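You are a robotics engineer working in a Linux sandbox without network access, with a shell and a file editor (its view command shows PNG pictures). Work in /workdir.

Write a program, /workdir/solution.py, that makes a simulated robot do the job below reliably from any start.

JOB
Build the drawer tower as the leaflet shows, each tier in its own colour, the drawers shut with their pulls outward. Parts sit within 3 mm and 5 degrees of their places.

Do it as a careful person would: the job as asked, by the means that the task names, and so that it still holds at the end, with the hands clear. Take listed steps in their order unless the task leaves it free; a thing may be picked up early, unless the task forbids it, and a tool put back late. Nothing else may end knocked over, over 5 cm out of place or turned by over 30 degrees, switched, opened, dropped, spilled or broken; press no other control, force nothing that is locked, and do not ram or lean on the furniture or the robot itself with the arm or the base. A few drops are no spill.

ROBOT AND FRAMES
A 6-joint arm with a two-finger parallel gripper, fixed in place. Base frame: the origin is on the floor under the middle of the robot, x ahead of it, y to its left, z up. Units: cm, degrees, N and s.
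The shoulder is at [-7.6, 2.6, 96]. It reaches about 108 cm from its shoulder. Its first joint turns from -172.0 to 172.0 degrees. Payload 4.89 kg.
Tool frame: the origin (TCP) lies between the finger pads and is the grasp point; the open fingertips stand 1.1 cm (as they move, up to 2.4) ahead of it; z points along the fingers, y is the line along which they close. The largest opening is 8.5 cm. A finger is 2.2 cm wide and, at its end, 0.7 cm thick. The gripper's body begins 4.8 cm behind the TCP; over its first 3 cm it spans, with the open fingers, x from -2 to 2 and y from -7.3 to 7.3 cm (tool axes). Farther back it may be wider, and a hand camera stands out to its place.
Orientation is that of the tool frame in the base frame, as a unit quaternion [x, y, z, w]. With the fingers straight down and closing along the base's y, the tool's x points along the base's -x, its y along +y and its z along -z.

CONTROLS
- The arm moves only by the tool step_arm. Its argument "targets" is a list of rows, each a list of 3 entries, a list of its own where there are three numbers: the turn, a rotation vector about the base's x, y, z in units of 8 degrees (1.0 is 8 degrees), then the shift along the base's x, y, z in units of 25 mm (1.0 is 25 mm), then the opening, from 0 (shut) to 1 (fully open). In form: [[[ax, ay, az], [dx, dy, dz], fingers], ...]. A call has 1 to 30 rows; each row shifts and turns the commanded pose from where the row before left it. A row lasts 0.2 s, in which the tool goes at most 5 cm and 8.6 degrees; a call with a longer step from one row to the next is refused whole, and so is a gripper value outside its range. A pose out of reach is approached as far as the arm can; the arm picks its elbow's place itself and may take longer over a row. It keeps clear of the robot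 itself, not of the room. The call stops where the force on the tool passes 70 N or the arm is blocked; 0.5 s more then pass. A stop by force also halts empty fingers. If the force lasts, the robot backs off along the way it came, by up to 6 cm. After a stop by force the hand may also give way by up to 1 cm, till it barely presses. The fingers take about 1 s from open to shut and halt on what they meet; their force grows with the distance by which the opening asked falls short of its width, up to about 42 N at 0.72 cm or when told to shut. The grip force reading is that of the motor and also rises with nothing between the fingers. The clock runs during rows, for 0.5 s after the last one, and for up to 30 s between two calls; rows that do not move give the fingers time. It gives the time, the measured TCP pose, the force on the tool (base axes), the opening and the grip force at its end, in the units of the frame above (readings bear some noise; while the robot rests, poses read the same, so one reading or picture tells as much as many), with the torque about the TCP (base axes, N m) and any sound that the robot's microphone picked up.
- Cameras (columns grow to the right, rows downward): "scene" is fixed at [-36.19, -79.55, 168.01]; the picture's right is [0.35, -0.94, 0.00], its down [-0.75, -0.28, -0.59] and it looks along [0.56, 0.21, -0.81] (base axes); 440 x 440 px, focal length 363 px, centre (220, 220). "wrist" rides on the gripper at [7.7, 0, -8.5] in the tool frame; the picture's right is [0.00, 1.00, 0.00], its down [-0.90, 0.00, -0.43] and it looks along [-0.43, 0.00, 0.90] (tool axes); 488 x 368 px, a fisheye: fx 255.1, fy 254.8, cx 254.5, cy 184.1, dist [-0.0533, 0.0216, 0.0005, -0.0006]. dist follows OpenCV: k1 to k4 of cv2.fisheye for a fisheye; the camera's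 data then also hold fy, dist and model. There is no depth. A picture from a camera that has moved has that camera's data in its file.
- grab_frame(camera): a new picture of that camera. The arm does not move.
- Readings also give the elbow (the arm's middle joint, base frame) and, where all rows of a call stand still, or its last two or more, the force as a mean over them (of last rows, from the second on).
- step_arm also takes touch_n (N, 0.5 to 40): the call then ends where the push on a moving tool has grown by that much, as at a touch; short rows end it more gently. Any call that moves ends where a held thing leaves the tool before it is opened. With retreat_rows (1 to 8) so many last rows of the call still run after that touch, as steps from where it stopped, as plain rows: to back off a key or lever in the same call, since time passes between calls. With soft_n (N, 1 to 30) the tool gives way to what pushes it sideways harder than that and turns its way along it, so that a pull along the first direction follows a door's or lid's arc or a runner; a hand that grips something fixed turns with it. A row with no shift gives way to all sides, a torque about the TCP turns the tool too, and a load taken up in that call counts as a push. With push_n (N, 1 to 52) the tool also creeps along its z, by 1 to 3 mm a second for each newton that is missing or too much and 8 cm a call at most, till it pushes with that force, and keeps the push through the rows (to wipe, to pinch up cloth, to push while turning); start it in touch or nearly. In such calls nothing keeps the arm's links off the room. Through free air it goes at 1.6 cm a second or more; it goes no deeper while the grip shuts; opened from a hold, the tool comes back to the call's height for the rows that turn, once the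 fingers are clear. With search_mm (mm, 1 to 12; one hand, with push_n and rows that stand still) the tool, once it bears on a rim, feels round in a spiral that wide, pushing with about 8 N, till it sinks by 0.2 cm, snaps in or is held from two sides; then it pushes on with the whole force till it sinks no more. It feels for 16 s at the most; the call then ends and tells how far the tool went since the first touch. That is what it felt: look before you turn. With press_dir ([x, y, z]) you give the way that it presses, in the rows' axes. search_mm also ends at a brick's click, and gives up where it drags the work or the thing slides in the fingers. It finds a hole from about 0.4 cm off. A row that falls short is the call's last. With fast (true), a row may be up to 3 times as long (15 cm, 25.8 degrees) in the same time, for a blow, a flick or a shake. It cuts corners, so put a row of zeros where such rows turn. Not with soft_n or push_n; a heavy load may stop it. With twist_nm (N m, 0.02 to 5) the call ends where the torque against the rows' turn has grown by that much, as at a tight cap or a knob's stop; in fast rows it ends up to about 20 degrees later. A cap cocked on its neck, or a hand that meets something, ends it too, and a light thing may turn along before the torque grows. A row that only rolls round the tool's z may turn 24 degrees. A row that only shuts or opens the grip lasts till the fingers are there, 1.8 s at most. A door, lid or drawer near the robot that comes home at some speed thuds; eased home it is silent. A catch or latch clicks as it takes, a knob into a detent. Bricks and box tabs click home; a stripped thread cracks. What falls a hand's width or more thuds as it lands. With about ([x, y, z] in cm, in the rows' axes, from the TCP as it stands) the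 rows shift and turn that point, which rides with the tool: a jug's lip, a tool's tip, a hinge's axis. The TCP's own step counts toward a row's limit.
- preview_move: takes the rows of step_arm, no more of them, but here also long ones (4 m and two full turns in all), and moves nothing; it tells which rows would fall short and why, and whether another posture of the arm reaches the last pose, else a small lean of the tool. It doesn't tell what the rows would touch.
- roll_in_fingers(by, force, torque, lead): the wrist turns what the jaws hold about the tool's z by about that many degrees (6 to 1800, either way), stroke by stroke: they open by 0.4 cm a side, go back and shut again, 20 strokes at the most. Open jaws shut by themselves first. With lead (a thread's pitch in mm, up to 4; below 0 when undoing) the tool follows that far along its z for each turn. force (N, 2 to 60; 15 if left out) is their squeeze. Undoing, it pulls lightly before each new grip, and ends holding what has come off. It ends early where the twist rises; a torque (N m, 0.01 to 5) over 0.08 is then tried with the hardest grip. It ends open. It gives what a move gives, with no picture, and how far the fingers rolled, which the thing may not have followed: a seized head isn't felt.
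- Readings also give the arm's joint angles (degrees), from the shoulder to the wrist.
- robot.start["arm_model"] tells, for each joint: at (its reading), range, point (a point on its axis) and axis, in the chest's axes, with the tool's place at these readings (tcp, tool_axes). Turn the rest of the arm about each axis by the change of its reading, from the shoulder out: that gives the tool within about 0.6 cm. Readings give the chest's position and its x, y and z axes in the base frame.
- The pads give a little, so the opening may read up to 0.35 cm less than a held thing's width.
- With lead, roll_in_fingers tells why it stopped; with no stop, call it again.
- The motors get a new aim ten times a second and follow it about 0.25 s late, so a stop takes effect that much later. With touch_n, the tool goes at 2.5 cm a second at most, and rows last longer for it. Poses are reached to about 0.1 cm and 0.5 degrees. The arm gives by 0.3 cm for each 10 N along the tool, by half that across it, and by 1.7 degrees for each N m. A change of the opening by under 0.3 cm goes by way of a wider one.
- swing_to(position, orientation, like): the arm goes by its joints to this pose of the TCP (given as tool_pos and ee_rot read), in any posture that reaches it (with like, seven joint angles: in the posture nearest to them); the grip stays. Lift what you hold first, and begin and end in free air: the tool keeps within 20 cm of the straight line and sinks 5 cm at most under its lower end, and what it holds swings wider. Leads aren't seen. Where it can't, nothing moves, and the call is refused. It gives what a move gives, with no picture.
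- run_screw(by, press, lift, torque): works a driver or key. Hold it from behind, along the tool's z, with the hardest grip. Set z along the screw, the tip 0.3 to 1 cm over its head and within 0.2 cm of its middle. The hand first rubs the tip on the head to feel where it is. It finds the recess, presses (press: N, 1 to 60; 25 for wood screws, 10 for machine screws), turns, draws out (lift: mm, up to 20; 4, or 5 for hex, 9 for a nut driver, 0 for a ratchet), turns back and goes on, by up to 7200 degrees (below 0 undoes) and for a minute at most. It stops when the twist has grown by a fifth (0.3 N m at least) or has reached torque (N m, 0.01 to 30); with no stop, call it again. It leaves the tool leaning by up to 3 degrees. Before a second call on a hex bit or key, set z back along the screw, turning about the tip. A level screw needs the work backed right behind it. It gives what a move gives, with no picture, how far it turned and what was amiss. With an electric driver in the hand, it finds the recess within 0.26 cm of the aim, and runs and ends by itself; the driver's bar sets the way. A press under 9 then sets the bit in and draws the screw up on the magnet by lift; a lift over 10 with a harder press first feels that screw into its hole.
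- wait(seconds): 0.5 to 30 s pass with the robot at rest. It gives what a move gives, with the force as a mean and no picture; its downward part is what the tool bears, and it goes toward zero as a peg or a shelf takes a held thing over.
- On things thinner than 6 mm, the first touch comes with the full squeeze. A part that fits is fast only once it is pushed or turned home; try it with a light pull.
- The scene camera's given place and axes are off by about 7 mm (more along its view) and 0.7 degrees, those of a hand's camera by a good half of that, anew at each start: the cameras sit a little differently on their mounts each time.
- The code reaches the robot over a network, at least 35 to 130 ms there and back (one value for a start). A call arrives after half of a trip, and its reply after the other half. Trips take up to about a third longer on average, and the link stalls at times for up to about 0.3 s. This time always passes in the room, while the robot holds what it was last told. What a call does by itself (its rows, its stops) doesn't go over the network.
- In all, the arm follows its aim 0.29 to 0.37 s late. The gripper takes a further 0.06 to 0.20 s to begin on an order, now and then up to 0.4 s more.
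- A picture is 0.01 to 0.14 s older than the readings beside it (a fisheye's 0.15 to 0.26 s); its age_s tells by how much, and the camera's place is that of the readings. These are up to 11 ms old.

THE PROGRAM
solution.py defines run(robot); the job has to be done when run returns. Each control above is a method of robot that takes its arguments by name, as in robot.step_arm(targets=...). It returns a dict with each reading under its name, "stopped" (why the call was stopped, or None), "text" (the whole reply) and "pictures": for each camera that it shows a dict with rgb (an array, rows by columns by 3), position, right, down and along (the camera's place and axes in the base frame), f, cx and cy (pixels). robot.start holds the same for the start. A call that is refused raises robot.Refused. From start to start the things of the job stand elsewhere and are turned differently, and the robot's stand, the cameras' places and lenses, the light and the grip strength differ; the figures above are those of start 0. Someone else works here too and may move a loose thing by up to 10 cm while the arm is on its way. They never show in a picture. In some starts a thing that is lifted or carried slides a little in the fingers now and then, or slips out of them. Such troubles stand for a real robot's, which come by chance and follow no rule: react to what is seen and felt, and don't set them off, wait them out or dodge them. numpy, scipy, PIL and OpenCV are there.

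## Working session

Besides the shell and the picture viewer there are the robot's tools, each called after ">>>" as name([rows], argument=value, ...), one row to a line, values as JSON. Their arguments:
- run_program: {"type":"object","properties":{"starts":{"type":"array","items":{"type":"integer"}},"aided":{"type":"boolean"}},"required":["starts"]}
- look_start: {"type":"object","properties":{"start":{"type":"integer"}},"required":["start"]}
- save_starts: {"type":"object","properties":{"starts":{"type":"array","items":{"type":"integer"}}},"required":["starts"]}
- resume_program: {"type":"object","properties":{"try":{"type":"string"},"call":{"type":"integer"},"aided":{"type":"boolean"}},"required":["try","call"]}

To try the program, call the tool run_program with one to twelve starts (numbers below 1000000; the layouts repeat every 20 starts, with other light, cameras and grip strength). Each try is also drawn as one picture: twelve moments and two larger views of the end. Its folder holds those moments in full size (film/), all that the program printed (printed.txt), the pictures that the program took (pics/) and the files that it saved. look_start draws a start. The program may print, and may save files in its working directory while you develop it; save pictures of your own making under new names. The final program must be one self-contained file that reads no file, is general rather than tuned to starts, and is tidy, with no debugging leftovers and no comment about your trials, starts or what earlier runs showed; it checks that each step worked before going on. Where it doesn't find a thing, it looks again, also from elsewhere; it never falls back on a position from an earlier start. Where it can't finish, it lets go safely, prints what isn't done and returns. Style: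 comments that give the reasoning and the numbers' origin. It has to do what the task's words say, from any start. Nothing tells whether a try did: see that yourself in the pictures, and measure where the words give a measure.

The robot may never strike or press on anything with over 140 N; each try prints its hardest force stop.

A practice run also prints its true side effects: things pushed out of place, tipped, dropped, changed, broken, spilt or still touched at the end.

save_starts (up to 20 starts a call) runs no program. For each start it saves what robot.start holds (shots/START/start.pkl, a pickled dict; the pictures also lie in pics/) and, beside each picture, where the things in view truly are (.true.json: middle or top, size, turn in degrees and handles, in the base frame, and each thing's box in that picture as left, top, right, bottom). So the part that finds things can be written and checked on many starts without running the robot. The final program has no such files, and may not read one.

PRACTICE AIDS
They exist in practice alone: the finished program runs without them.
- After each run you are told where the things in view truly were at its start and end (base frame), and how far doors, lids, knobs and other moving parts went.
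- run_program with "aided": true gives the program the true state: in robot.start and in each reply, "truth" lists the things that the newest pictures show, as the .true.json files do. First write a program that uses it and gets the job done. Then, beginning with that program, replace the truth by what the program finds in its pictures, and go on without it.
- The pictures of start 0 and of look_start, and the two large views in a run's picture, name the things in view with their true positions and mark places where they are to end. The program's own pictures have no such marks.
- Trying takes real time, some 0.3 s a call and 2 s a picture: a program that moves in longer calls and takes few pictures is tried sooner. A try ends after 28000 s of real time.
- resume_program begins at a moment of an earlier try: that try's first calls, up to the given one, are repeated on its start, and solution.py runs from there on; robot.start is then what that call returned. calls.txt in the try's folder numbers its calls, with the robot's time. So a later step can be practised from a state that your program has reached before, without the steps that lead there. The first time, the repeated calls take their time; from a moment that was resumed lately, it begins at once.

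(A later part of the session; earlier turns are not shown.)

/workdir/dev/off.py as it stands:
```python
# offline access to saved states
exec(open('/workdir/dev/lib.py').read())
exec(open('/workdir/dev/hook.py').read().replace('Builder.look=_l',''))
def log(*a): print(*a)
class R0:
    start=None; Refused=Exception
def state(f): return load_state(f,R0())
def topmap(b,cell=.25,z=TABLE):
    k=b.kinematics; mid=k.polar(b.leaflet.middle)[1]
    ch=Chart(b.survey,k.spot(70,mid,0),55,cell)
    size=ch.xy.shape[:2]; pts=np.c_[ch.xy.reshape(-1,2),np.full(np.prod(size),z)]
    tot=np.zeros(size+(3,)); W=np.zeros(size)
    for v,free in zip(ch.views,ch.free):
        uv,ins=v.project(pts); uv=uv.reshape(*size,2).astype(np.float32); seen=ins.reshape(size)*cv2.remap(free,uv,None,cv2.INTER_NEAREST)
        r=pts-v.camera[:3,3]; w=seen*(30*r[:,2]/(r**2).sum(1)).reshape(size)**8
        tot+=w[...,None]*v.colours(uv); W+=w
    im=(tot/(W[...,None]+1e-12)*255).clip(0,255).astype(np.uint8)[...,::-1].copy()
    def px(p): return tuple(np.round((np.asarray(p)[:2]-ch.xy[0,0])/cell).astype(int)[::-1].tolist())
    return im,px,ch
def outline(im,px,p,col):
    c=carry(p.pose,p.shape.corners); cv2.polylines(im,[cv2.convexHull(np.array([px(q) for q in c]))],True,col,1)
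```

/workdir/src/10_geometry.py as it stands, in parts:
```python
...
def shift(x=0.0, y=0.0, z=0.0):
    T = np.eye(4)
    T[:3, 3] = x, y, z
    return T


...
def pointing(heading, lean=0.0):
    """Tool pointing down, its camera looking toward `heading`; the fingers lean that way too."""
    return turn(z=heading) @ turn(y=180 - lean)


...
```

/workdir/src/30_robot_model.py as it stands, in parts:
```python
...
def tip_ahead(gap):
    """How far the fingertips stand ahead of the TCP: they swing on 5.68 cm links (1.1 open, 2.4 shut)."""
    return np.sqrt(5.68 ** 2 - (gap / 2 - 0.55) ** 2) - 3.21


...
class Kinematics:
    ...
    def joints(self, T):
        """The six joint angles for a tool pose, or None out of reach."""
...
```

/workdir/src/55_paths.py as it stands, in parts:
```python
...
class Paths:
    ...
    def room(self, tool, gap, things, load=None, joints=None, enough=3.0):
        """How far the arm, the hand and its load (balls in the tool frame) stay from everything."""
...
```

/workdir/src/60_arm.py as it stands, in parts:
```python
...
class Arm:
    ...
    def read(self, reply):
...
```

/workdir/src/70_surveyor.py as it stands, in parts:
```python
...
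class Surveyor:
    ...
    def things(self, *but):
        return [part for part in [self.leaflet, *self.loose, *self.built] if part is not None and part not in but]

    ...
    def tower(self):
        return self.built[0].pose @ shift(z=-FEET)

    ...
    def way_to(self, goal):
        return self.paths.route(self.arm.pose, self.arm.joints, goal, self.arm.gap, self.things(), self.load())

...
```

```bash
cd /workdir && cat dev/ov.py | head -40; grep -c "nudge" runs/04[2-7]*/log.txt runs/054*/log.txt | grep -v ":0"; grep -h -B1 -A2 "nudge" runs/04[2-7]*/log.txt runs/054*/log.txt | cut -c1-120 | head -90
```

```text
# python dev/ov.py RUN ids... [-s scale] [-c cols] [-n no overlay]
exec(open('/workdir/dev/lib.py').read())
a=sys.argv[1:]; r=a.pop(0).split(':'); d=glob.glob('/workdir/runs/%s_start%s'%(r[0],r[1] if r[1:] else '*'))[0]; sc=2; cols=2; plain=False; crop=None; ids=[]
while a:
    k=a.pop(0)
    if k=='-s': sc=float(a.pop(0))
    elif k=='-c': cols=int(a.pop(0))
    elif k=='-n': plain=True
    elif k=='-k': crop=[int(x) for x in a.pop(0).split(',')]
    else: ids.append(int(k))
ims=[]
for i in ids:
    f='%s/v%03d.pk'%(d,i); v=loadv(f); ps=[Part(*p) for p in pickle.load(open(f,'rb'))[4] if p[0]!='leaflet']
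    im=overlay(v,[] if plain else ps,sc)
    if crop: im=im[int(crop[1]*sc):int(crop[3]*sc),int(crop[0]*sc):int(crop[2]*sc)]
    ims.append(im)
grid(ims,cols)
runs/042_start1017/log.txt:1
runs/044_start1033/log.txt:2
runs/046_start1108/log.txt:1
runs/046_start1109/log.txt:4
runs/047_start1102/log.txt:3
runs/047_start1114/log.txt:1
runs/047_start1120/log.txt:4
runs/054_start1113/log.txt:1
runs/054_start1118/log.txt:1
runs/054_start1124/log.txt:1
  held 93 blue small drawer 0.7 0.68 0.73  [ 0.03 -0.02  0.03  0.    0.13  0.04]
  nudge 94 [0.83 0.92] MOVED [ 0.01  0.24 -0.04]
  track 94 blue deck 0.91 [-0.   -0.01 -0.06]
  held 95 blue small drawer 0.7 0.68 0.73  [-0.05 -0.   -0.    0.23  0.09 -0.14]
--
  seat [-0.2   0.05  0.12  0.    0.16  0.26] 0.29
  nudge 38 [0.65 0.73] MOVED [-0.16  0.   -0.17]
  track 38 pink base 0.85 [0.14 0.01 0.12]
  nudge 38 [0.58 0.79] MOVED [-0.19  0.   -0.15]
  track 38 pink wide drawer 0.79 [-0. -0.  0.]
  check 38 yellow divider 0.83 [-0.04 -0.01  0.03  0.46 -0.02  0.35]
--
  held 31 pink wide drawer 0.73 0.79 0.84  [-0.01  0.02  0.01 -0.25  0.18 -0.11]
  nudge 31 [0.74 0.89] MOVED [0.02 0.2  0.4 ]
  track 31 pink base 0.88 [-0.  0.  0.]
  eased [ 0.18 -0.69  5.26 -0.04 -3.05 -0.09] [-0.6  0.4 -1.4]
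--
TROUBLE no white side was found call 513 873.6
  nudge 134 [0.65 0.75] MOVED [ 0.19 -0.27  0.67]
  track 134 white deck 0.68 [ 0.01  0.02 -0.25]
  refit 137 blue deck 0.94 33.0 [ 0.16  0.18 -0.01  0.    0.    0.86]
--
  edgewise 141 white side 8 4.0 [ 0.05 -0.2   0.44]  [-0.05 -0.38 -0.14]
  nudge 141 [0.67 0.87] MOVED [-0.01  0.17 -0.04]
  track 141 white deck 0.88 [-0.01  0.   -0.03]
  seat [-0.01  0.07 -0.52 -0.01 -0.28  0.44] 0.89
--
  refit 205 white small drawer 0.69 35.9 [-0.04  0.14  0.   -0.    0.   -0.32]
  nudge 206 [0.47 0.6 ] MOVED [ 0.01  0.3  -1.02]
  track 206 white deck 0.76 [ 0.02 -0.04 -0.02]
  refit 209 white small drawer 0.91 41.1 [-0.11  0.16  0.    0.   -0.   -0.41]
--
  refit 223 white small drawer 0.67 43.2 [-0.02  0.22  0.   -0.    0.   -0.48]
  nudge 224 [0.45 0.59] MOVED [-0.19  0.15 -1.26]
  track 224 white deck 0.85 [ 0.03 -0.04 -0.13]
  refit 227 white small drawer 0.9 48.1 [-0.14  0.16  0.    0.   -0.   -0.37]
--
  held 45 white deck 0.89 0.81 0.86  [-0.01  0.03  0.01 -0.01 -0.12  0.09]
  nudge 45 [0.65 0.74] MOVED [ 0.13 -0.   -0.16]
  track 45 pink base 0.6 [-0.09  0.02 -0.03]
  held 46 white deck 0.89 0.89 0.94  [ 0.01 -0.    0.    0.23 -0.02  0.13]
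--
  lean 126 [ 0.11  0.25 16.2  -0.    0.    0.1 ]
  nudge 127 [0.6  0.85] MOVED [0.   0.2  0.21]
  track 127 blue top 0.94 [ 0.   -0.01 -0.15]
  trued 0.27 [ 0.38 -0.4   0.71]
  nudge 128 [0.68 0.85] MOVED [-0.03 -0.27 -0.08]
  track 128 white deck 0.82 [-0.03  0.07 -0.1 ]
  lean 128 [ 0.1  -0.07 16.2   0.    0.   -0.2 ]
--
  lean 108 [ 0.01  0.16 16.2  -0.    0.   -0.43]
  nudge 109 [0.66 0.89] MOVED [0.   0.17 0.09]
  track 109 blue top 0.95 [ 0.   -0.01 -0.15]
  trued 0.25 [-0.11 -0.03  0.35]
--
  pushed  0.07 [ 0.6 -0.7  0.4]
  nudge 113 [0.65 0.8 ] MOVED [0.07 0.27 2.41]
  track 113 blue deck 0.88 [0.   0.01 0.1 ]
  check 113 blue small drawer 0.89 [-0.09 -0.48 -0.02 -0.19 -0.05 -0.72] ASTRAY 0.25
--
  pushed stopped in row 3: the force on 0.23 [-1.3  0.5 -1.5]
  nudge 128 [0.64 0.74] MOVED [ 0.15 -0.01  0.56]
  track 128 pink base 0.59 [-0.   -0.06 -0.27]
  check 128 pink wide drawer 0.86 [-0.03 -0.3   0.01 -0.5  -0.06 -1.61] ASTRAY 0.46
--
TROUBLE the pink wide drawer is not seen to be shut call 896 1576.2
  nudge 135 [0.59 0.75] MOVED [ 0.22 -0.01  0.14]
  track 135 pink base 0.64 [-0.01 -0.05  0.12]
  check 135 pink wide drawer 0.83 [-0.05 -0.31  0.01 -0.42  0.43 -1.47] ASTRAY 0.45
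--
TROUBLE the pink wide drawer is not seen to be shut call 992 1769.1
  nudge 143 [0.63 0.78] MOVED [0.15 0.   0.12]
  track 143 pink base 0.59 [-0.02 -0.05  0.25]
  check 143 pink wide drawer 0.89 [-0.05 -0.33  0.   -0.74  0.3  -1.25] ASTRAY 0.44
--
  held 30 pink wide drawer 0.71 0.74 0.79  [-0.02 -0.01  0.03  0.03 -0.02 -0.21]
  nudge 30 [0.77 0.89] MOVED [0.   0.13 0.06]
  track 30 pink base 0.9 [-0.    0.03  0.05]
  eased [ 0.17 -0.69  5.29 -0.05 -3.04 -0.29] [-0.3 -0.3 -1.9]
--
  trued 0.28 [ 0.02 -0.52  0.39]
  nudge 127 [0.75 0.87] MOVED [-0.02 -0.2  -0.42]
  track 127 white deck 0.9 [-0.05  0.07 -0.05]
  lean 127 [ 0.09 -0.   16.2  -0.    0.   -0.2 ]
--
  held 30 pink wide drawer 0.78 0.83 0.88  [-0.01  0.01  0.02 -0.27  0.14 -0.02]
  nudge 30 [0.75 0.92] MOVED [-0.   0.2  0.1]
  track 30 pink base 0.89 [0.   0.01 0.  ]
  eased [ 0.18 -0.73  5.28  0.23 -3.04 -0.02] [ 0.4 -0.1 -1.1]
```

```bash
cd /workdir && python dev/ov.py 054:1124 26 30 34 37 -s 1.5 -c 2; sed -n '/STEP 1 /,/STEP 3/p' runs/054_start1124/log.txt | cut -c1-170; sed -n '/STEP 3/,/STEP 4/p' runs/046_start1108/log.txt | cut -c1-170 | grep -v eased
```

```text
STEP 1 ('side', 'pink') 134.3 call 57
plan pink side 0.0 [-53.39  63.56  41.44 105.01  90.    34.8 ] [-41.03  18.67 125.59 144.26  90.    -8.15]
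  refit 19 pink side 0.85 0.0 [ 0.05  0.04  0.   -0.   -0.    0.06]
  gripped 0.9 37.9 [-0.02 -0.13  0.13] [-0.05  0.   -0.04 -0.16 -0.    0.08]
  lifted 0.9 [ 0.04 -0.03 -0.06] 151.0
  edgewise 20 pink side 8 4.9 [ 0.03 -0.1   0.  ]  [-0.01 -0.06 -0.14]
  edgewise 21 pink side 8 5.2 [ 0.  -0.1  0. ]  [-0.01 -0.41 -0.12]
  track 21 pink base 0.95 [-0.03  0.03 -0.05]
  seat [-0.01  0.01  0.03  0.05 -0.15  0.18] 0.9
  track 22 pink base 0.88 [-0.05 -0.   -0.1 ]
  check 22 pink side 0.81 [-0.01 -0.    0.01  0.05 -0.01  0.29] 
STEP 2 ('side', 'pink') 174.5 call 81
plan pink side 0.0 [-51.47  69.33  29.84  99.17  90.    36.61] [-56.5   18.63 125.66 144.28  90.   -23.47]
  refit 23 pink side 0.81 0.0 [ 0.03  0.03  0.01 -0.    0.   -0.16]
  gripped 0.88 38.2 [ 0.21  0.08 -0.27] [-0.02  0.05  0.02  0.16  0.16 -0.06]
  lifted 0.88 [-0.25  0.02 -0.31] 197.0
  edgewise 24 pink side 8 4.9 [ 0. -0.  0.]  [-0.01 -0.14 -0.16]
  edgewise 25 pink side 8 4.8 [ 0.05  0.05 -0.41]  [ 0.01 -0.11 -0.18]
  track 25 pink base 0.82 [ 0.03  0.01 -0.03]
  seat [ 0.01  0.01  0.06  0.02  0.06 -0.12] 0.88
  track 26 pink base 0.88 [-0.02 -0.03  0.07]
  check 26 pink side 0.87 [-0.03 -0.04  0.01  0.06 -0.04 -0.15] 
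STEP 3 ('wide drawer', 'pink') 218.7 call 108
STEP 3 ('wide drawer', 'pink') 222.4 call 109
plan pink wide drawer 0.0 [-57.8   35.56  95.13 130.69  90.    -6.65] [-71.07  27.43 108.62 136.05  90.    76.92]
  refit 28 pink wide drawer 0.88 22.3 [-0.05 -0.04  0.04  0.   -0.   -0.3 ]
  gripped 0.31 17.8 [-0.19  0.08 -0.14] [ 0.02  0.04 -0.11 -0.15 -0.05 -0.15]
  taken 29 pink wide drawer [ 0.04  0.04  0.03  0.07 -0.21 -0.17]
  lifted 0.31 [-0.16  0.32 -0.92] 236.5
  held 30 pink wide drawer 0.73 0.75 0.8  [-0.05  0.02 -0.01 -0.53  0.1  -0.01]
  held 31 pink wide drawer 0.73 0.79 0.84  [-0.01  0.02  0.01 -0.25  0.18 -0.11]
  nudge 31 [0.74 0.89] MOVED [0.02 0.2  0.4 ]
  track 31 pink base 0.88 [-0.  0.  0.]
  seat [-0.07  0.03  0.12  0.12  0.01 -0.1 ] 0.31
  track 32 pink base 0.82 [-0.02 -0.03  0.12]
  check 32 pink wide drawer 0.92 [-0.02  0.02  0.04  0.05  0.   -0.01] 
STEP 4 ('divider', 'yellow') 268.0 call 140
```

View /workdir/v/a.png

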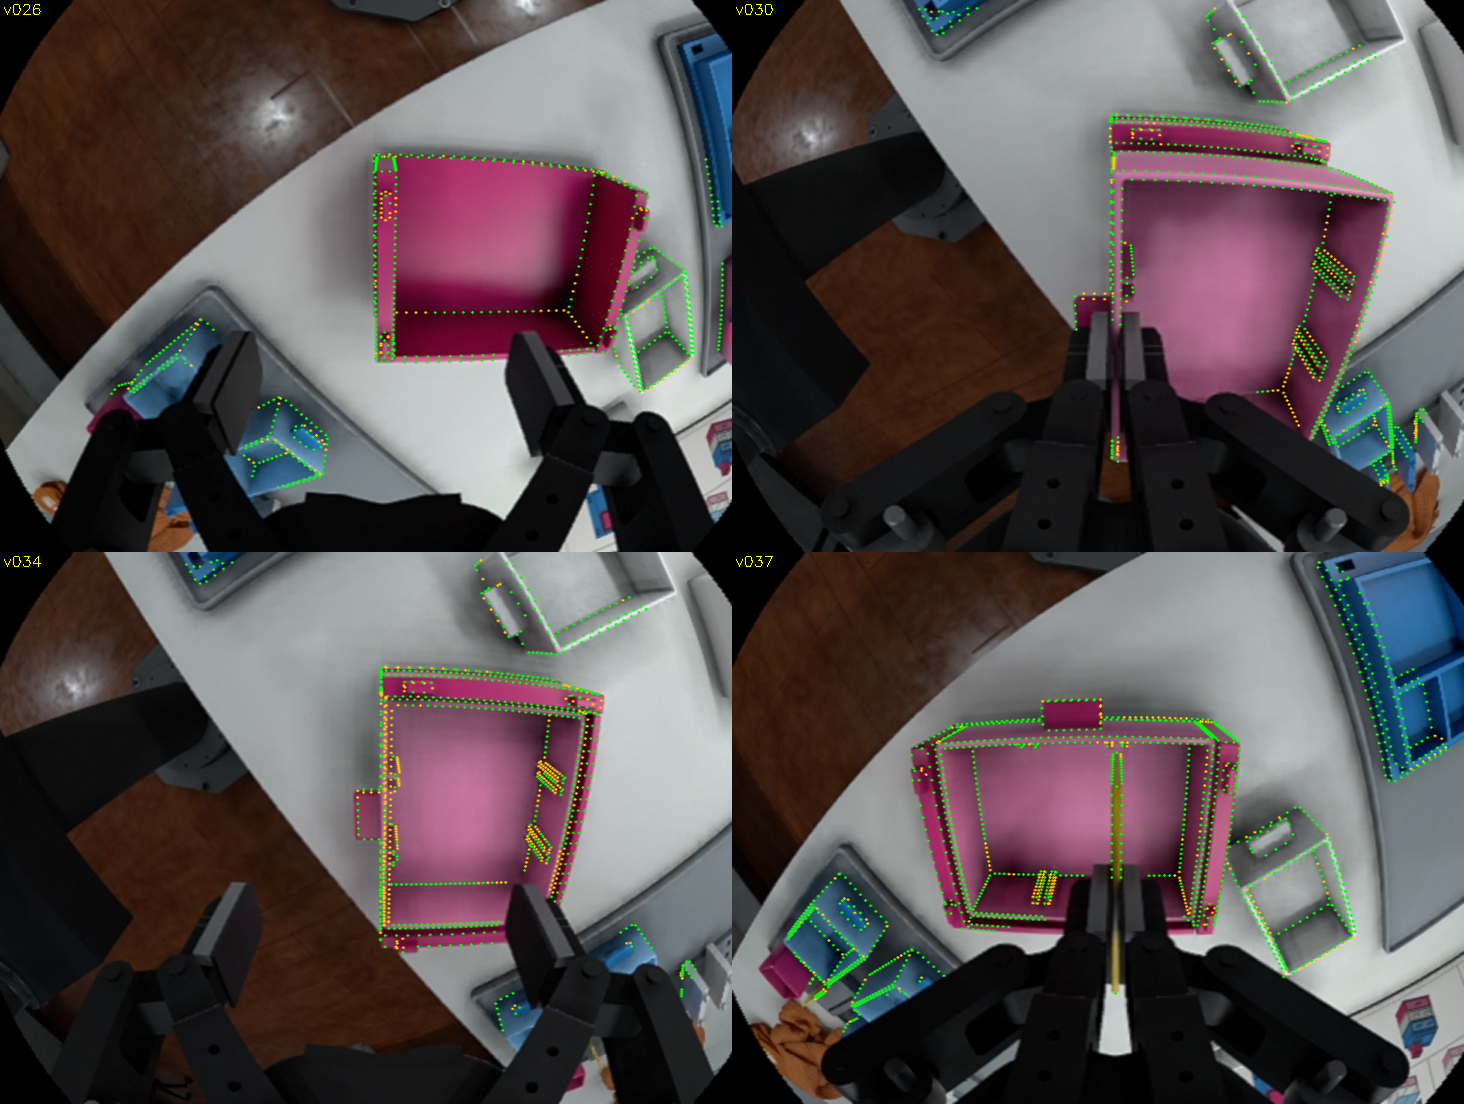

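```bash
cd /workdir && python dev/ov.py 054:1124 30 31 34 -s 6 -c 1 -k 235,65,435,125 && cp v/a.png v/b.png && python dev/ov.py 054:1124 30 31 34 -s 6 -c 1 -k 235,65,435,125 -n && python -c "
import cv2,numpy as np
a=cv2.imread('v/a.png');b=cv2.imread('v/b.png');cv2.imwrite('v/a.png',cv2.resize(np.hstack([a,b]),None,fx=.75,fy=.75))"
```

```text
(no output)
```

View /workdir/v/a.png

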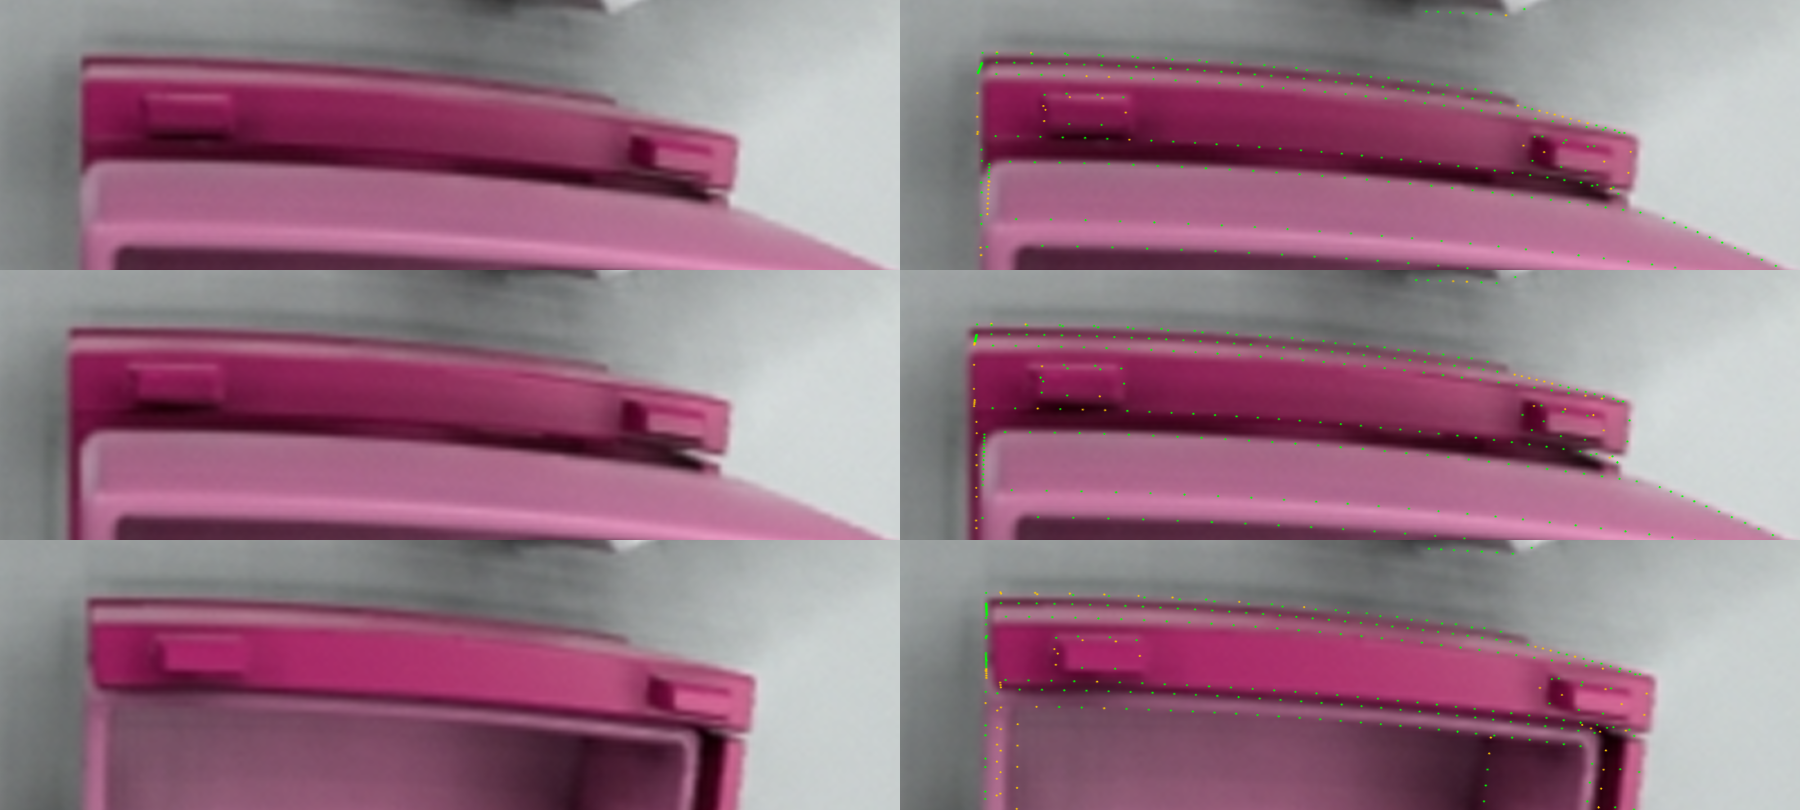

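```bash
cd /workdir && for d in runs/04[467]* runs/054*; do echo "$(basename $d) $(sed -n '/STEP 3/,/STEP 4/p' $d/log.txt | grep -E 'plan|track|seat|check|nudge' | sed -E 's/plan pink wide drawer ([0-9.]+).*\[.* ([-0-9.]+) *\]$/cost \1 J6 \2/; s/pink (base|wide drawer)//; s/ +/ /g' | tr '\n' ' ' | cut -c1-260)"; done | tail -36
```

```text
046_start1100 cost 0.0 J6 78.89  track 30 0.8 [0.05 0.06 0.53]  seat [-0.1 -0. 0.11 -0.05 0.13 0.17] 0.3  track 31 0.87 [-0.03 0.02 0.18]  check 31 0.93 [-0.03 -0.03 0.05 0.16 0.06 0.27]  
046_start1101 cost 0.0 J6 62.48  track 30 0.96 [0.07 0.01 0.06]  seat [-0. 0.04 0.14 0.05 0. 0.07] 0.31  track 31 0.88 [-0.01 0.03 0.48]  check 31 0.95 [ 0.06 0.01 0.02 0.09 -0.01 0.17]  
046_start1102 cost 0.0 J6 79.27  track 31 0.82 [-0.05 0.03 -0.16]  seat [ 0.11 0.01 0.09 0.12 0.12 -0.16] 0.26  track 32 0.9 [-0.02 0.03 0.03]  check 32 0.92 [ 0.11 -0.03 0.03 -0.04 -0.04 0.06]  
046_start1103 cost 0.0 J6 47.07  track 31 0.89 [0.04 0.07 0.37]  seat [ 0.02 0.01 0.05 -0.05 -0.03 -0.2 ] 0.24  track 32 0.85 [0.01 0.04 0.42]  check 32 0.95 [ 0.02 -0.01 0.05 0.03 0.03 -0.31]  
046_start1104 cost 0.0 J6 72.59  track 30 0.86 [ 0.03 -0. 0.04]  seat [-0.02 0.01 0.11 0.1 -0.09 -0.06] 0.29  track 31 0.88 [-0.02 -0.01 0.06]  check 31 0.91 [ 0.03 -0.01 -0. -0.01 -0.01 -0.01]  
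046_start1105 cost 0.0 J6 76.55  track 31 0.82 [0.02 0.09 0.13]  seat [-0. 0.01 0.15 0.06 0.1 0.27] 0.3  track 32 0.78 [-0. 0.04 0.02]  check 32 0.91 [ 0.06 -0.02 0.03 0.02 -0.03 -0.11]  
046_start1106 cost 0.0 J6 77.17  track 30 0.9 [ 0.04 -0. -0.06]  seat [-0.02 -0. 0.08 0.18 0.09 0.01] 0.28  track 31 0.93 [-0.01 -0.01 0.01]  check 31 0.92 [ 0.03 -0.01 0.03 -0.12 -0.13 0.12]  
046_start1107 cost 0.0 J6 76.21  track 34 0.77 [ 0.04 -0.03 0.19]  seat [ 0.02 -0.04 0.07 0.06 0.01 -0.23] 0.26  track 35 0.87 [-0.03 0.01 -0.13]  check 35 0.92 [ 0.07 -0.06 0.02 -0.02 -0.02 0.12]  
046_start1108 cost 0.0 J6 76.92  nudge 31 [0.74 0.89] MOVED [0.02 0.2 0.4 ]  track 31 0.88 [-0. 0. 0.]  seat [-0.07 0.03 0.12 0.12 0.01 -0.1 ] 0.31  track 32 0.82 [-0.02 -0.03 0.12]  check 32 0.92 [-0.02 0.02 0.04 0.05 0. -0.01]  
046_start1109 cost 0.0 J6 77.45  track 53 0.88 [-0.02 0.05 -0.44]  seat [ 0.01 0.05 0.04 0.12 -0.16 0.01] 0.27  track 54 0.9 [-0. 0.04 0.27]  check 54 0.95 [ 0.04 0. 0.02 0.02 -0.05 0.28]  
046_start1110 cost 0.0 J6 60.25  track 35 0.91 [ 0.01 -0.02 -0.01]  seat [ 0.07 -0.03 0.11 0.12 0.03 -0.38] 0.27  track 36 0.94 [0.02 0.03 0.05]  check 36 0.96 [ 0.09 -0.06 0.03 0.03 -0.13 -0.09]  
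046_start1111 cost 0.0 J6 76.7  track 31 0.86 [ 0.06 -0.02 0.27]  seat [ 0. 0.04 0.17 0.18 -0.08 0.13] 0.27  track 32 0.85 [-0.01 0.05 0.33]  check 32 0.89 [ 0.02 -0.02 0.05 0.02 -0.01 0.06]  
047_start1102 cost 0.0 J6 79.32  track 30 0.88 [-0.05 0.12 0.2 ]  seat [ 0.06 0.01 0.09 0.09 -0.19 0.1 ] 0.27  track 31 0.83 [-0.01 0.03 0.16]  check 31 0.92 [ 0.06 0.01 0.05 -0.01 -0.06 -0.01]  
047_start1109 cost 0.0 J6 77.98  track 30 0.89 [0.07 0.01 0.06]  seat [-0.06 -0.02 0.11 0.09 -0.03 0.01] 0.29  track 31 0.85 [-0.02 0.04 0.19]  check 31 0.96 [ 0.01 -0.05 0.07 0.07 -0.06 0.23]  
047_start1112 cost 0.0 J6 76.96  track 31 0.8 [0.02 0.06 0.51]  seat [ 0.02 -0.04 0.12 -0.03 0.04 -0.05] 0.28  track 32 0.78 [ 0.02 -0.03 -0.02]  check 32 0.9 [ 0.05 -0.03 0.06 0.02 -0.04 0.27]  
047_start1113 cost 0.0 J6 78.54  track 30 0.9 [ 0.02 0. -0.12] cost 3.0 J6 71.27  track 38 0.85 [ 0.02 -0.01 0.12] cost 2.0 J6 75.22  track 46 0.92 [ 0.07 0.02 -0.02]  seat [-0.24 -0.76 3.87 -0.06 0.4 0.13] 0.28  seat [-0.08 -0.68 3.85 -0.14 0.58 0.19] 0.28  seat [-0.03 -0.
047_start1114 cost 0.0 J6 77.29  track 30 0.92 [0.02 0.07 0.23]  seat [ 0.02 0. 0.09 0.15 0. -0.26] 0.27  track 31 0.88 [ 0.02 -0.02 0.09]  check 31 0.94 [ 0.04 0.01 0.05 -0.04 -0.01 -0.16]  
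047_start1115 cost 0.0 J6 78.96  track 30 0.77 [-0.01 0.09 0.11]  seat [ 0.05 0. 0.09 0.06 -0.02 -0.16] 0.3  track 31 0.82 [0. 0.01 0.28]  check 31 0.91 [ 0.06 -0.03 0.09 -0.01 -0.08 -0.16]  
047_start1116 cost 0.0 J6 77.46  track 33 0.91 [0.04 0.07 0.18]  seat [-0.08 0. 0.07 -0.07 0.04 0.29] 0.27  track 34 0.85 [0.02 0.03 0.59]  check 34 0.93 [-0. 0. 0.05 0.02 -0.06 -0.19]  
047_start1117 cost 0.0 J6 78.02  track 37 0.77 [0.07 0. 0.13]  seat [-0.05 -0.02 0.04 0.19 0.12 -0.08] 0.28  track 38 0.85 [-0.04 0. -0.07]  check 38 0.9 [ 0. -0.08 0.02 -0.03 0. 0.29]  
047_start1118 cost 0.0 J6 76.74  track 30 0.83 [0.01 0.04 0.12]  seat [-0.01 0.03 0.12 -0.16 0.07 -0.15] 0.29  track 31 0.86 [0.01 0.09 0.13]  check 31 0.94 [ 0.02 -0.02 0.05 -0.25 -0.03 -0.07]  
047_start1119 cost 0.0 J6 77.65  track 30 0.83 [ 0.06 -0.03 0.19]  seat [-0. 0. 0.04 -0.09 0.05 -0.02] 0.29  track 31 0.93 [0.02 0.02 0.12]  check 31 0.94 [ 0.03 0. 0.06 -0.01 -0.05 0.03]  
047_start1120 cost 0.0 J6 78.27  track 33 0.85 [-0.07 0.06 -0.11]  seat [-0.07 -0.02 0.12 0. -0.05 0.21] 0.29  track 34 0.83 [ 0.01 -0. 0.19]  check 34 0.96 [-0.01 -0.03 0.06 0. -0.06 0.24]  
047_start1121 cost 0.0 J6 79.03  track 34 0.91 [-0.03 -0.01 -0.27]  seat [-0.03 0. 0.11 0.13 -0.04 -0.1 ] 0.28  track 35 0.95 [0.05 0.01 0.02]  check 35 0.94 [ 0. -0.01 0.04 -0.07 -0.06 0.28]  
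054_start1113 cost 0.0 J6 78.21  nudge 30 [0.77 0.89] MOVED [0. 0.13 0.06]  track 30 0.9 [-0. 0.03 0.05]  seat [-0.05 -0.13 0.65 0.02 -0.07 -0.17] 0.27  seat [-0.03 0. 0.15 -0.09 0.02 0.04] 0.27  track 32 0.81 [0.03 0.02 0.41]  check 32 0.91 [ 0.01 0. 0.05 -0.01 -0.03 -0.1 
054_start1115 cost 0.0 J6 79.61  track 34 0.78 [-0.01 0.08 0.32]  seat [ 0.04 -0.01 0.07 -0.01 -0.08 0.11] 0.28  track 35 0.82 [0.02 0.01 0.17]  check 35 0.93 [ 0.06 -0.02 0.08 -0.02 -0.1 0.13]  
054_start1118 cost 0.0 J6 76.17  track 33 0.87 [0.01 0.03 0.35]  seat [-0.02 0.02 0.16 0.05 0.04 0.07] 0.29  track 34 0.9 [0.05 0.11 0.23]  check 34 0.92 [-0.02 -0.06 0.09 -0.14 0.02 0.07]  
054_start1120 cost 0.0 J6 78.23  track 31 0.91 [ 0.03 -0. -0.44]  seat [-0.01 0.05 0.11 0.24 0.03 -0.15] 0.28  track 32 0.9 [-0.02 0.03 0.12]  check 32 0.94 [ 0.03 -0.01 0.05 -0.03 -0.08 -0.05]  
054_start1122 cost 0.0 J6 78.28  track 31 0.95 [-0.04 -0.03 -0.48]  seat [ 0.04 -0.07 0.06 0.05 0.03 -0.07] 0.27  track 32 0.91 [0.02 0.06 0.21]  check 32 0.92 [ 0.07 -0.12 0.03 0.1 -0.08 -0.02]  
054_start1123 cost 0.0 J6 47.13  track 30 0.87 [ 0.05 0.02 -0.29]  seat [-0.05 0.02 0.08 0.04 0.04 -0.04] 0.29  track 31 0.85 [-0.03 0.01 0.19]  check 31 0.96 [ 0.01 -0. 0.03 -0.16 -0.11 0.1 ]  
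054_start1124 cost 0.0 J6 72.34  nudge 30 [0.75 0.92] MOVED [-0. 0.2 0.1]  track 30 0.89 [0. 0.01 0. ]  seat [ 0.05 -0.08 0.65 0.14 0.14 -0.16] 0.27  seat [ 0.01 -0.05 0.65 -0.05 0.03 -0.08] 0.27  seat [ 0.04 -0.22 0.58 0.14 0.04 -0.22] 0.27  seat [-0.02 -0. 0.12 -0.25 -0.1
054_start1125 cost 0.0 J6 -103.22  track 31 0.88 [ 0.04 -0.02 -0.08] cost 0.0 J6 76.82  track 39 0.84 [0.02 0.03 0.33]  seat [-0.07 -0. 0.1 -0.03 0.08 -0.03] 0.27  track 40 0.83 [-0. 0.02 0.04]  check 40 0.9 [-0.04 -0.03 0.05 0.04 -0.05 0.14]  
054_start1126 cost 0.0 J6 77.81  track 33 0.87 [ 0.03 -0.01 0.08]  seat [ 0.08 -0.02 0.07 -0.01 0.19 -0.02] 0.27  track 34 0.89 [0. 0.01 0.04]  check 34 0.92 [ 0.06 0.02 0.04 0.02 -0.07 0.05]  
054_start1127 cost 0.0 J6 77.85  track 30 0.89 [0.02 0.07 0.43]  seat [ 0. 0.01 0.34 -0.18 -0.12 0.06] 0.27  track 31 0.83 [0.03 0.03 0.44]  check 31 0.95 [ 0.03 -0.07 0.06 0.03 0.03 -0.04]  
054_start1128 cost 0.0 J6 76.89  track 30 0.86 [0. 0.04 0.16]  seat [ 0.03 -0. 0.04 0.1 0.09 0.14] 0.3  track 31 0.82 [-0. -0.03 0.1 ]  check 31 0.93 [ 0.04 -0.03 0.06 0.07 -0.1 0.25]  
054_start1129 cost 0.0 J6 62.04  track 30 0.86 [0.01 0.06 0.02]  seat [0.01 0.05 0.07 0.14 0.12 0.03] 0.28  track 31 0.89 [-0. 0.07 0.23]  check 31 0.95 [-0. -0.01 0.05 0.19 0.07 0.09]  
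```

```bash
cd /workdir && cat src/30_robot_model.py | sed -n 1,105p; cat > dev/t41.py <<'E'
exec(open('/workdir/dev/off.py').read())
b=state('runs/054_start1124/s18.st')
d=[p for p in b.built if p.kind=='wide drawer'][0]
goal,way=b.tower@d.place,b.tower[:3,1]
for lean in (0,10,20,25,30,40):
  home = goal @ shift(0, -5.97 + 0.1, 1.88) @ pointing(90, lean) @ shift(1.1, 0, -tip_ahead(0))
  for back in (0,1.6,4.6):
    p=shift(*way*-back)@home; q=b.kinematics.joints(p)
    print(lean,back,q,[round(b.paths.room(p,g,b.things()),2) for g in (0,8.5)],b.way_to(p) is not None)
E
python dev/t41.py
```

```text
# ---------------------------------------------------------------------------
# The robot's own shape and joints.
# ---------------------------------------------------------------------------

WIDEST = 8.5


def tip_ahead(gap):
    """How far the fingertips stand ahead of the TCP: they swing on 5.68 cm links (1.1 open, 2.4 shut)."""
    return np.sqrt(5.68 ** 2 - (gap / 2 - 0.55) ** 2) - 3.21


def finger_boxes(gap):
    """Pads, fingers and their links in the tool frame."""
    half, tip = gap / 2, tip_ahead(gap)
    boxes = [(-1.1, 1.1, half, half + 0.75, tip - 3.75, tip),
             (-0.8, 0.8, half + 0.7, half + 1.25, tip - 3.75, tip - 1.5)]
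    swing = np.radians(46 * (1 - gap / WIDEST) - 7)
    crank = 3.06 + 3.17 * np.cos(swing), -8.35 + 3.17 * np.sin(swing)
    inner, outer = (half + 0.77, tip - 4.45), (half + 2.57, tip - 5.1)
    for begin, end, width in (((1.32, -7.75), inner, 1.95), (inner, outer, 1.35), (outer, crank, 1.1)):
        boxes += [(-width, width, y - 0.55, y + 0.55, z - 0.55, z + 0.55) for y, z in np.linspace(begin, end, 6)]
    return as_corners(mirrored(boxes, 1))


def as_corners(boxes):
    return np.array(boxes, float).reshape(-1, 3, 2).transpose(0, 2, 1)


PALM = as_corners([(-2, 2, -4.2, 4.2, -9, -4.8), (-3.2, 3.2, -4.2, 4.2, -10, -7.8), (-3.9, 3.9, -4.2, 4.2, -19, -10)])
CAMERA_CASE = as_corners([(3.9, 10.8, -2.6, 2.6, -14, -7.0)])


@functools.cache
def hand_balls(gap):
    """The fingers' balls come first."""
    return np.vstack([balls_in(finger_boxes(gap), 0.55), balls_in(np.vstack([PALM, CAMERA_CASE]), 1.2)])


class Kinematics:
    """The arm with its elbow up and its wrist ahead, the posture that reaches farthest."""

    def __init__(self, start):
        model = start["arm_model"]
        point, axis = np.array(model["point"]), np.array(model["axis"])
        self.hub = point[0] + start["chest position"]

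        def across(a, b):
            return length(np.cross(point[b] - point[a], axis[a]))
        self.upper, self.fore, self.wrist = across(1, 3), across(3, 4), across(6, 5)
        self.offset = (point[5] - point[0]) @ axis[1]
        self.hand = (model["tcp"] - point[5]) @ axis[6]
        # Keep off the joints' ends, the stretched elbow and the wrist's straight positions.
        self.limits = np.delete(np.array(model["range"]), 2, 0) + [4, -4]
        self.limits[2, 0], self.limits[4] = 10, (25, 155)
        self.limits[0, 0] = -108    # preview_move shows the arm meeting the robot's body from -109 on

    def polar(self, point):
        d = np.asarray(point)[:2] - self.hub[:2]
        return length(d), np.degrees(np.arctan2(d[1], d[0]))

    def spot(self, radius, bearing, height):
        return np.r_[self.hub[:2] + radius * turn(z=bearing)[:2, 0], height]

    def joints(self, T):
        """The six joint angles for a tool pose, or None out of reach."""
        z = T[:3, 2]
        centre = T[:3, 3] - self.hand * z - self.hub
        radius = length(centre[:2])
        if radius < 28:     # the hand would come near the robot's own column
            return None
        q1 = np.arctan2(centre[1], centre[0]) - np.arcsin(self.offset / radius)
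        ahead, side = np.array([np.cos(q1), np.sin(q1), 0]), np.array([-np.sin(q1), np.cos(q1), 0])
        link = np.cross(z, side)
        link /= max(length(link), 1e-9)
        end = centre - self.wrist * link
        r, h = end @ ahead, end[2]
        bend = (r * r + h * h - self.upper ** 2 - self.fore ** 2) / (2 * self.upper * self.fore)
        if abs(bend) > 1:
            return None
        q3 = np.arccos(bend)
        q2 = np.arctan2(r, h) - np.arctan2(self.fore * np.sin(q3), self.upper + self.fore * bend)
        q4 = q2 + q3 - np.arctan2(-link[2], link @ ahead)
        q5 = np.arccos(np.clip(z @ side, -1, 1))
        q6 = np.arctan2(link @ T[:3, 1], -link @ T[:3, 0])
        q = np.degrees([q1, q2, q3, q4, q5, q6])
        return q if (q >= self.limits[:, 0]).all() and (q <= self.limits[:, 1]).all() else None

    def frames(self, q):
        """Elbow, forearm's end, wrist's middle and tool, as poses."""
        elbow = shift(*self.hub) @ turn(z=q[0]) @ turn(y=q[1]) @ shift(z=self.upper) @ turn(y=q[2])
        end = elbow @ shift(z=self.fore) @ turn(y=-q[3])
        centre = end @ shift(self.wrist, self.offset) @ turn(x=90 - q[4]) @ turn(y=180)
        return elbow, end, centre, centre @ turn(z=q[5]) @ shift(z=self.hand)

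    def tool(self, q):
        return self.frames(q)[3]

    def link_balls(self, q):
        elbow, end, centre, _ = self.frames(q)
        path = [elbow[:3, 3], end[:3, 3], carry(end, [0, self.offset, 0]), centre[:3, 3]]
        points = np.vstack([np.linspace(a, b, n) for a, b, n in zip(path, path[1:], (10, 4, 3))])
        return np.c_[points, np.full(len(points), 6.0)]     # the joints' housings are 12 cm thick at most


0 0 [-51.58  11.26 136.57 147.83  90.   -19.61] [np.float64(-1.32), np.float64(-1.32)] False
0 1.6 [-52.4    9.46 139.03 148.49  90.   -20.43] [np.float64(-0.67), np.float64(-0.67)] False
0 4.6 [-54.14   5.9  143.59 149.49  90.   -22.17] [np.float64(2.3), np.float64(2.3)] True
10 0 [-54.15  10.51 144.37 164.15  86.24 -21.87] [np.float64(-0.29), np.float64(-0.29)] False
10 1.6 [-55.21   8.76 146.84 164.8   86.07 -22.92] [np.float64(1.26), np.float64(1.31)] True
10 4.6 [-57.51   5.2  151.45 165.69  85.71 -25.2 ] [np.float64(2.53), 3.0] True
20 0 [-57.37  13.59 151.69 183.48  81.56 -24.04] [np.float64(-0.18), np.float64(1.13)] True
20 1.6 [-58.78  12.21 154.25 184.45  81.13 -25.4 ] [np.float64(1.31), np.float64(2.65)] True
20 4.6 None [-inf, -inf] False
25 0 [-59.27  17.35 155.03 194.89  78.82 -25.07] [np.float64(-0.14), np.float64(1.6)] True
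25 1.6 [-60.92  16.46 157.67 196.33  78.2  -26.62] [np.float64(1.33), 3.0] True
25 4.6 None [-inf, -inf] False
30 0 [-61.38  23.14 158.03 207.86  75.79 -26.02] [np.float64(-0.09), np.float64(1.72)] True
30 1.6 None [-inf, -inf] False
30 4.6 None [-inf, -inf] False
40 0 None [-inf, -inf] False
40 1.6 None [-inf, -inf] False
40 4.6 None [-inf, -inf] False
```

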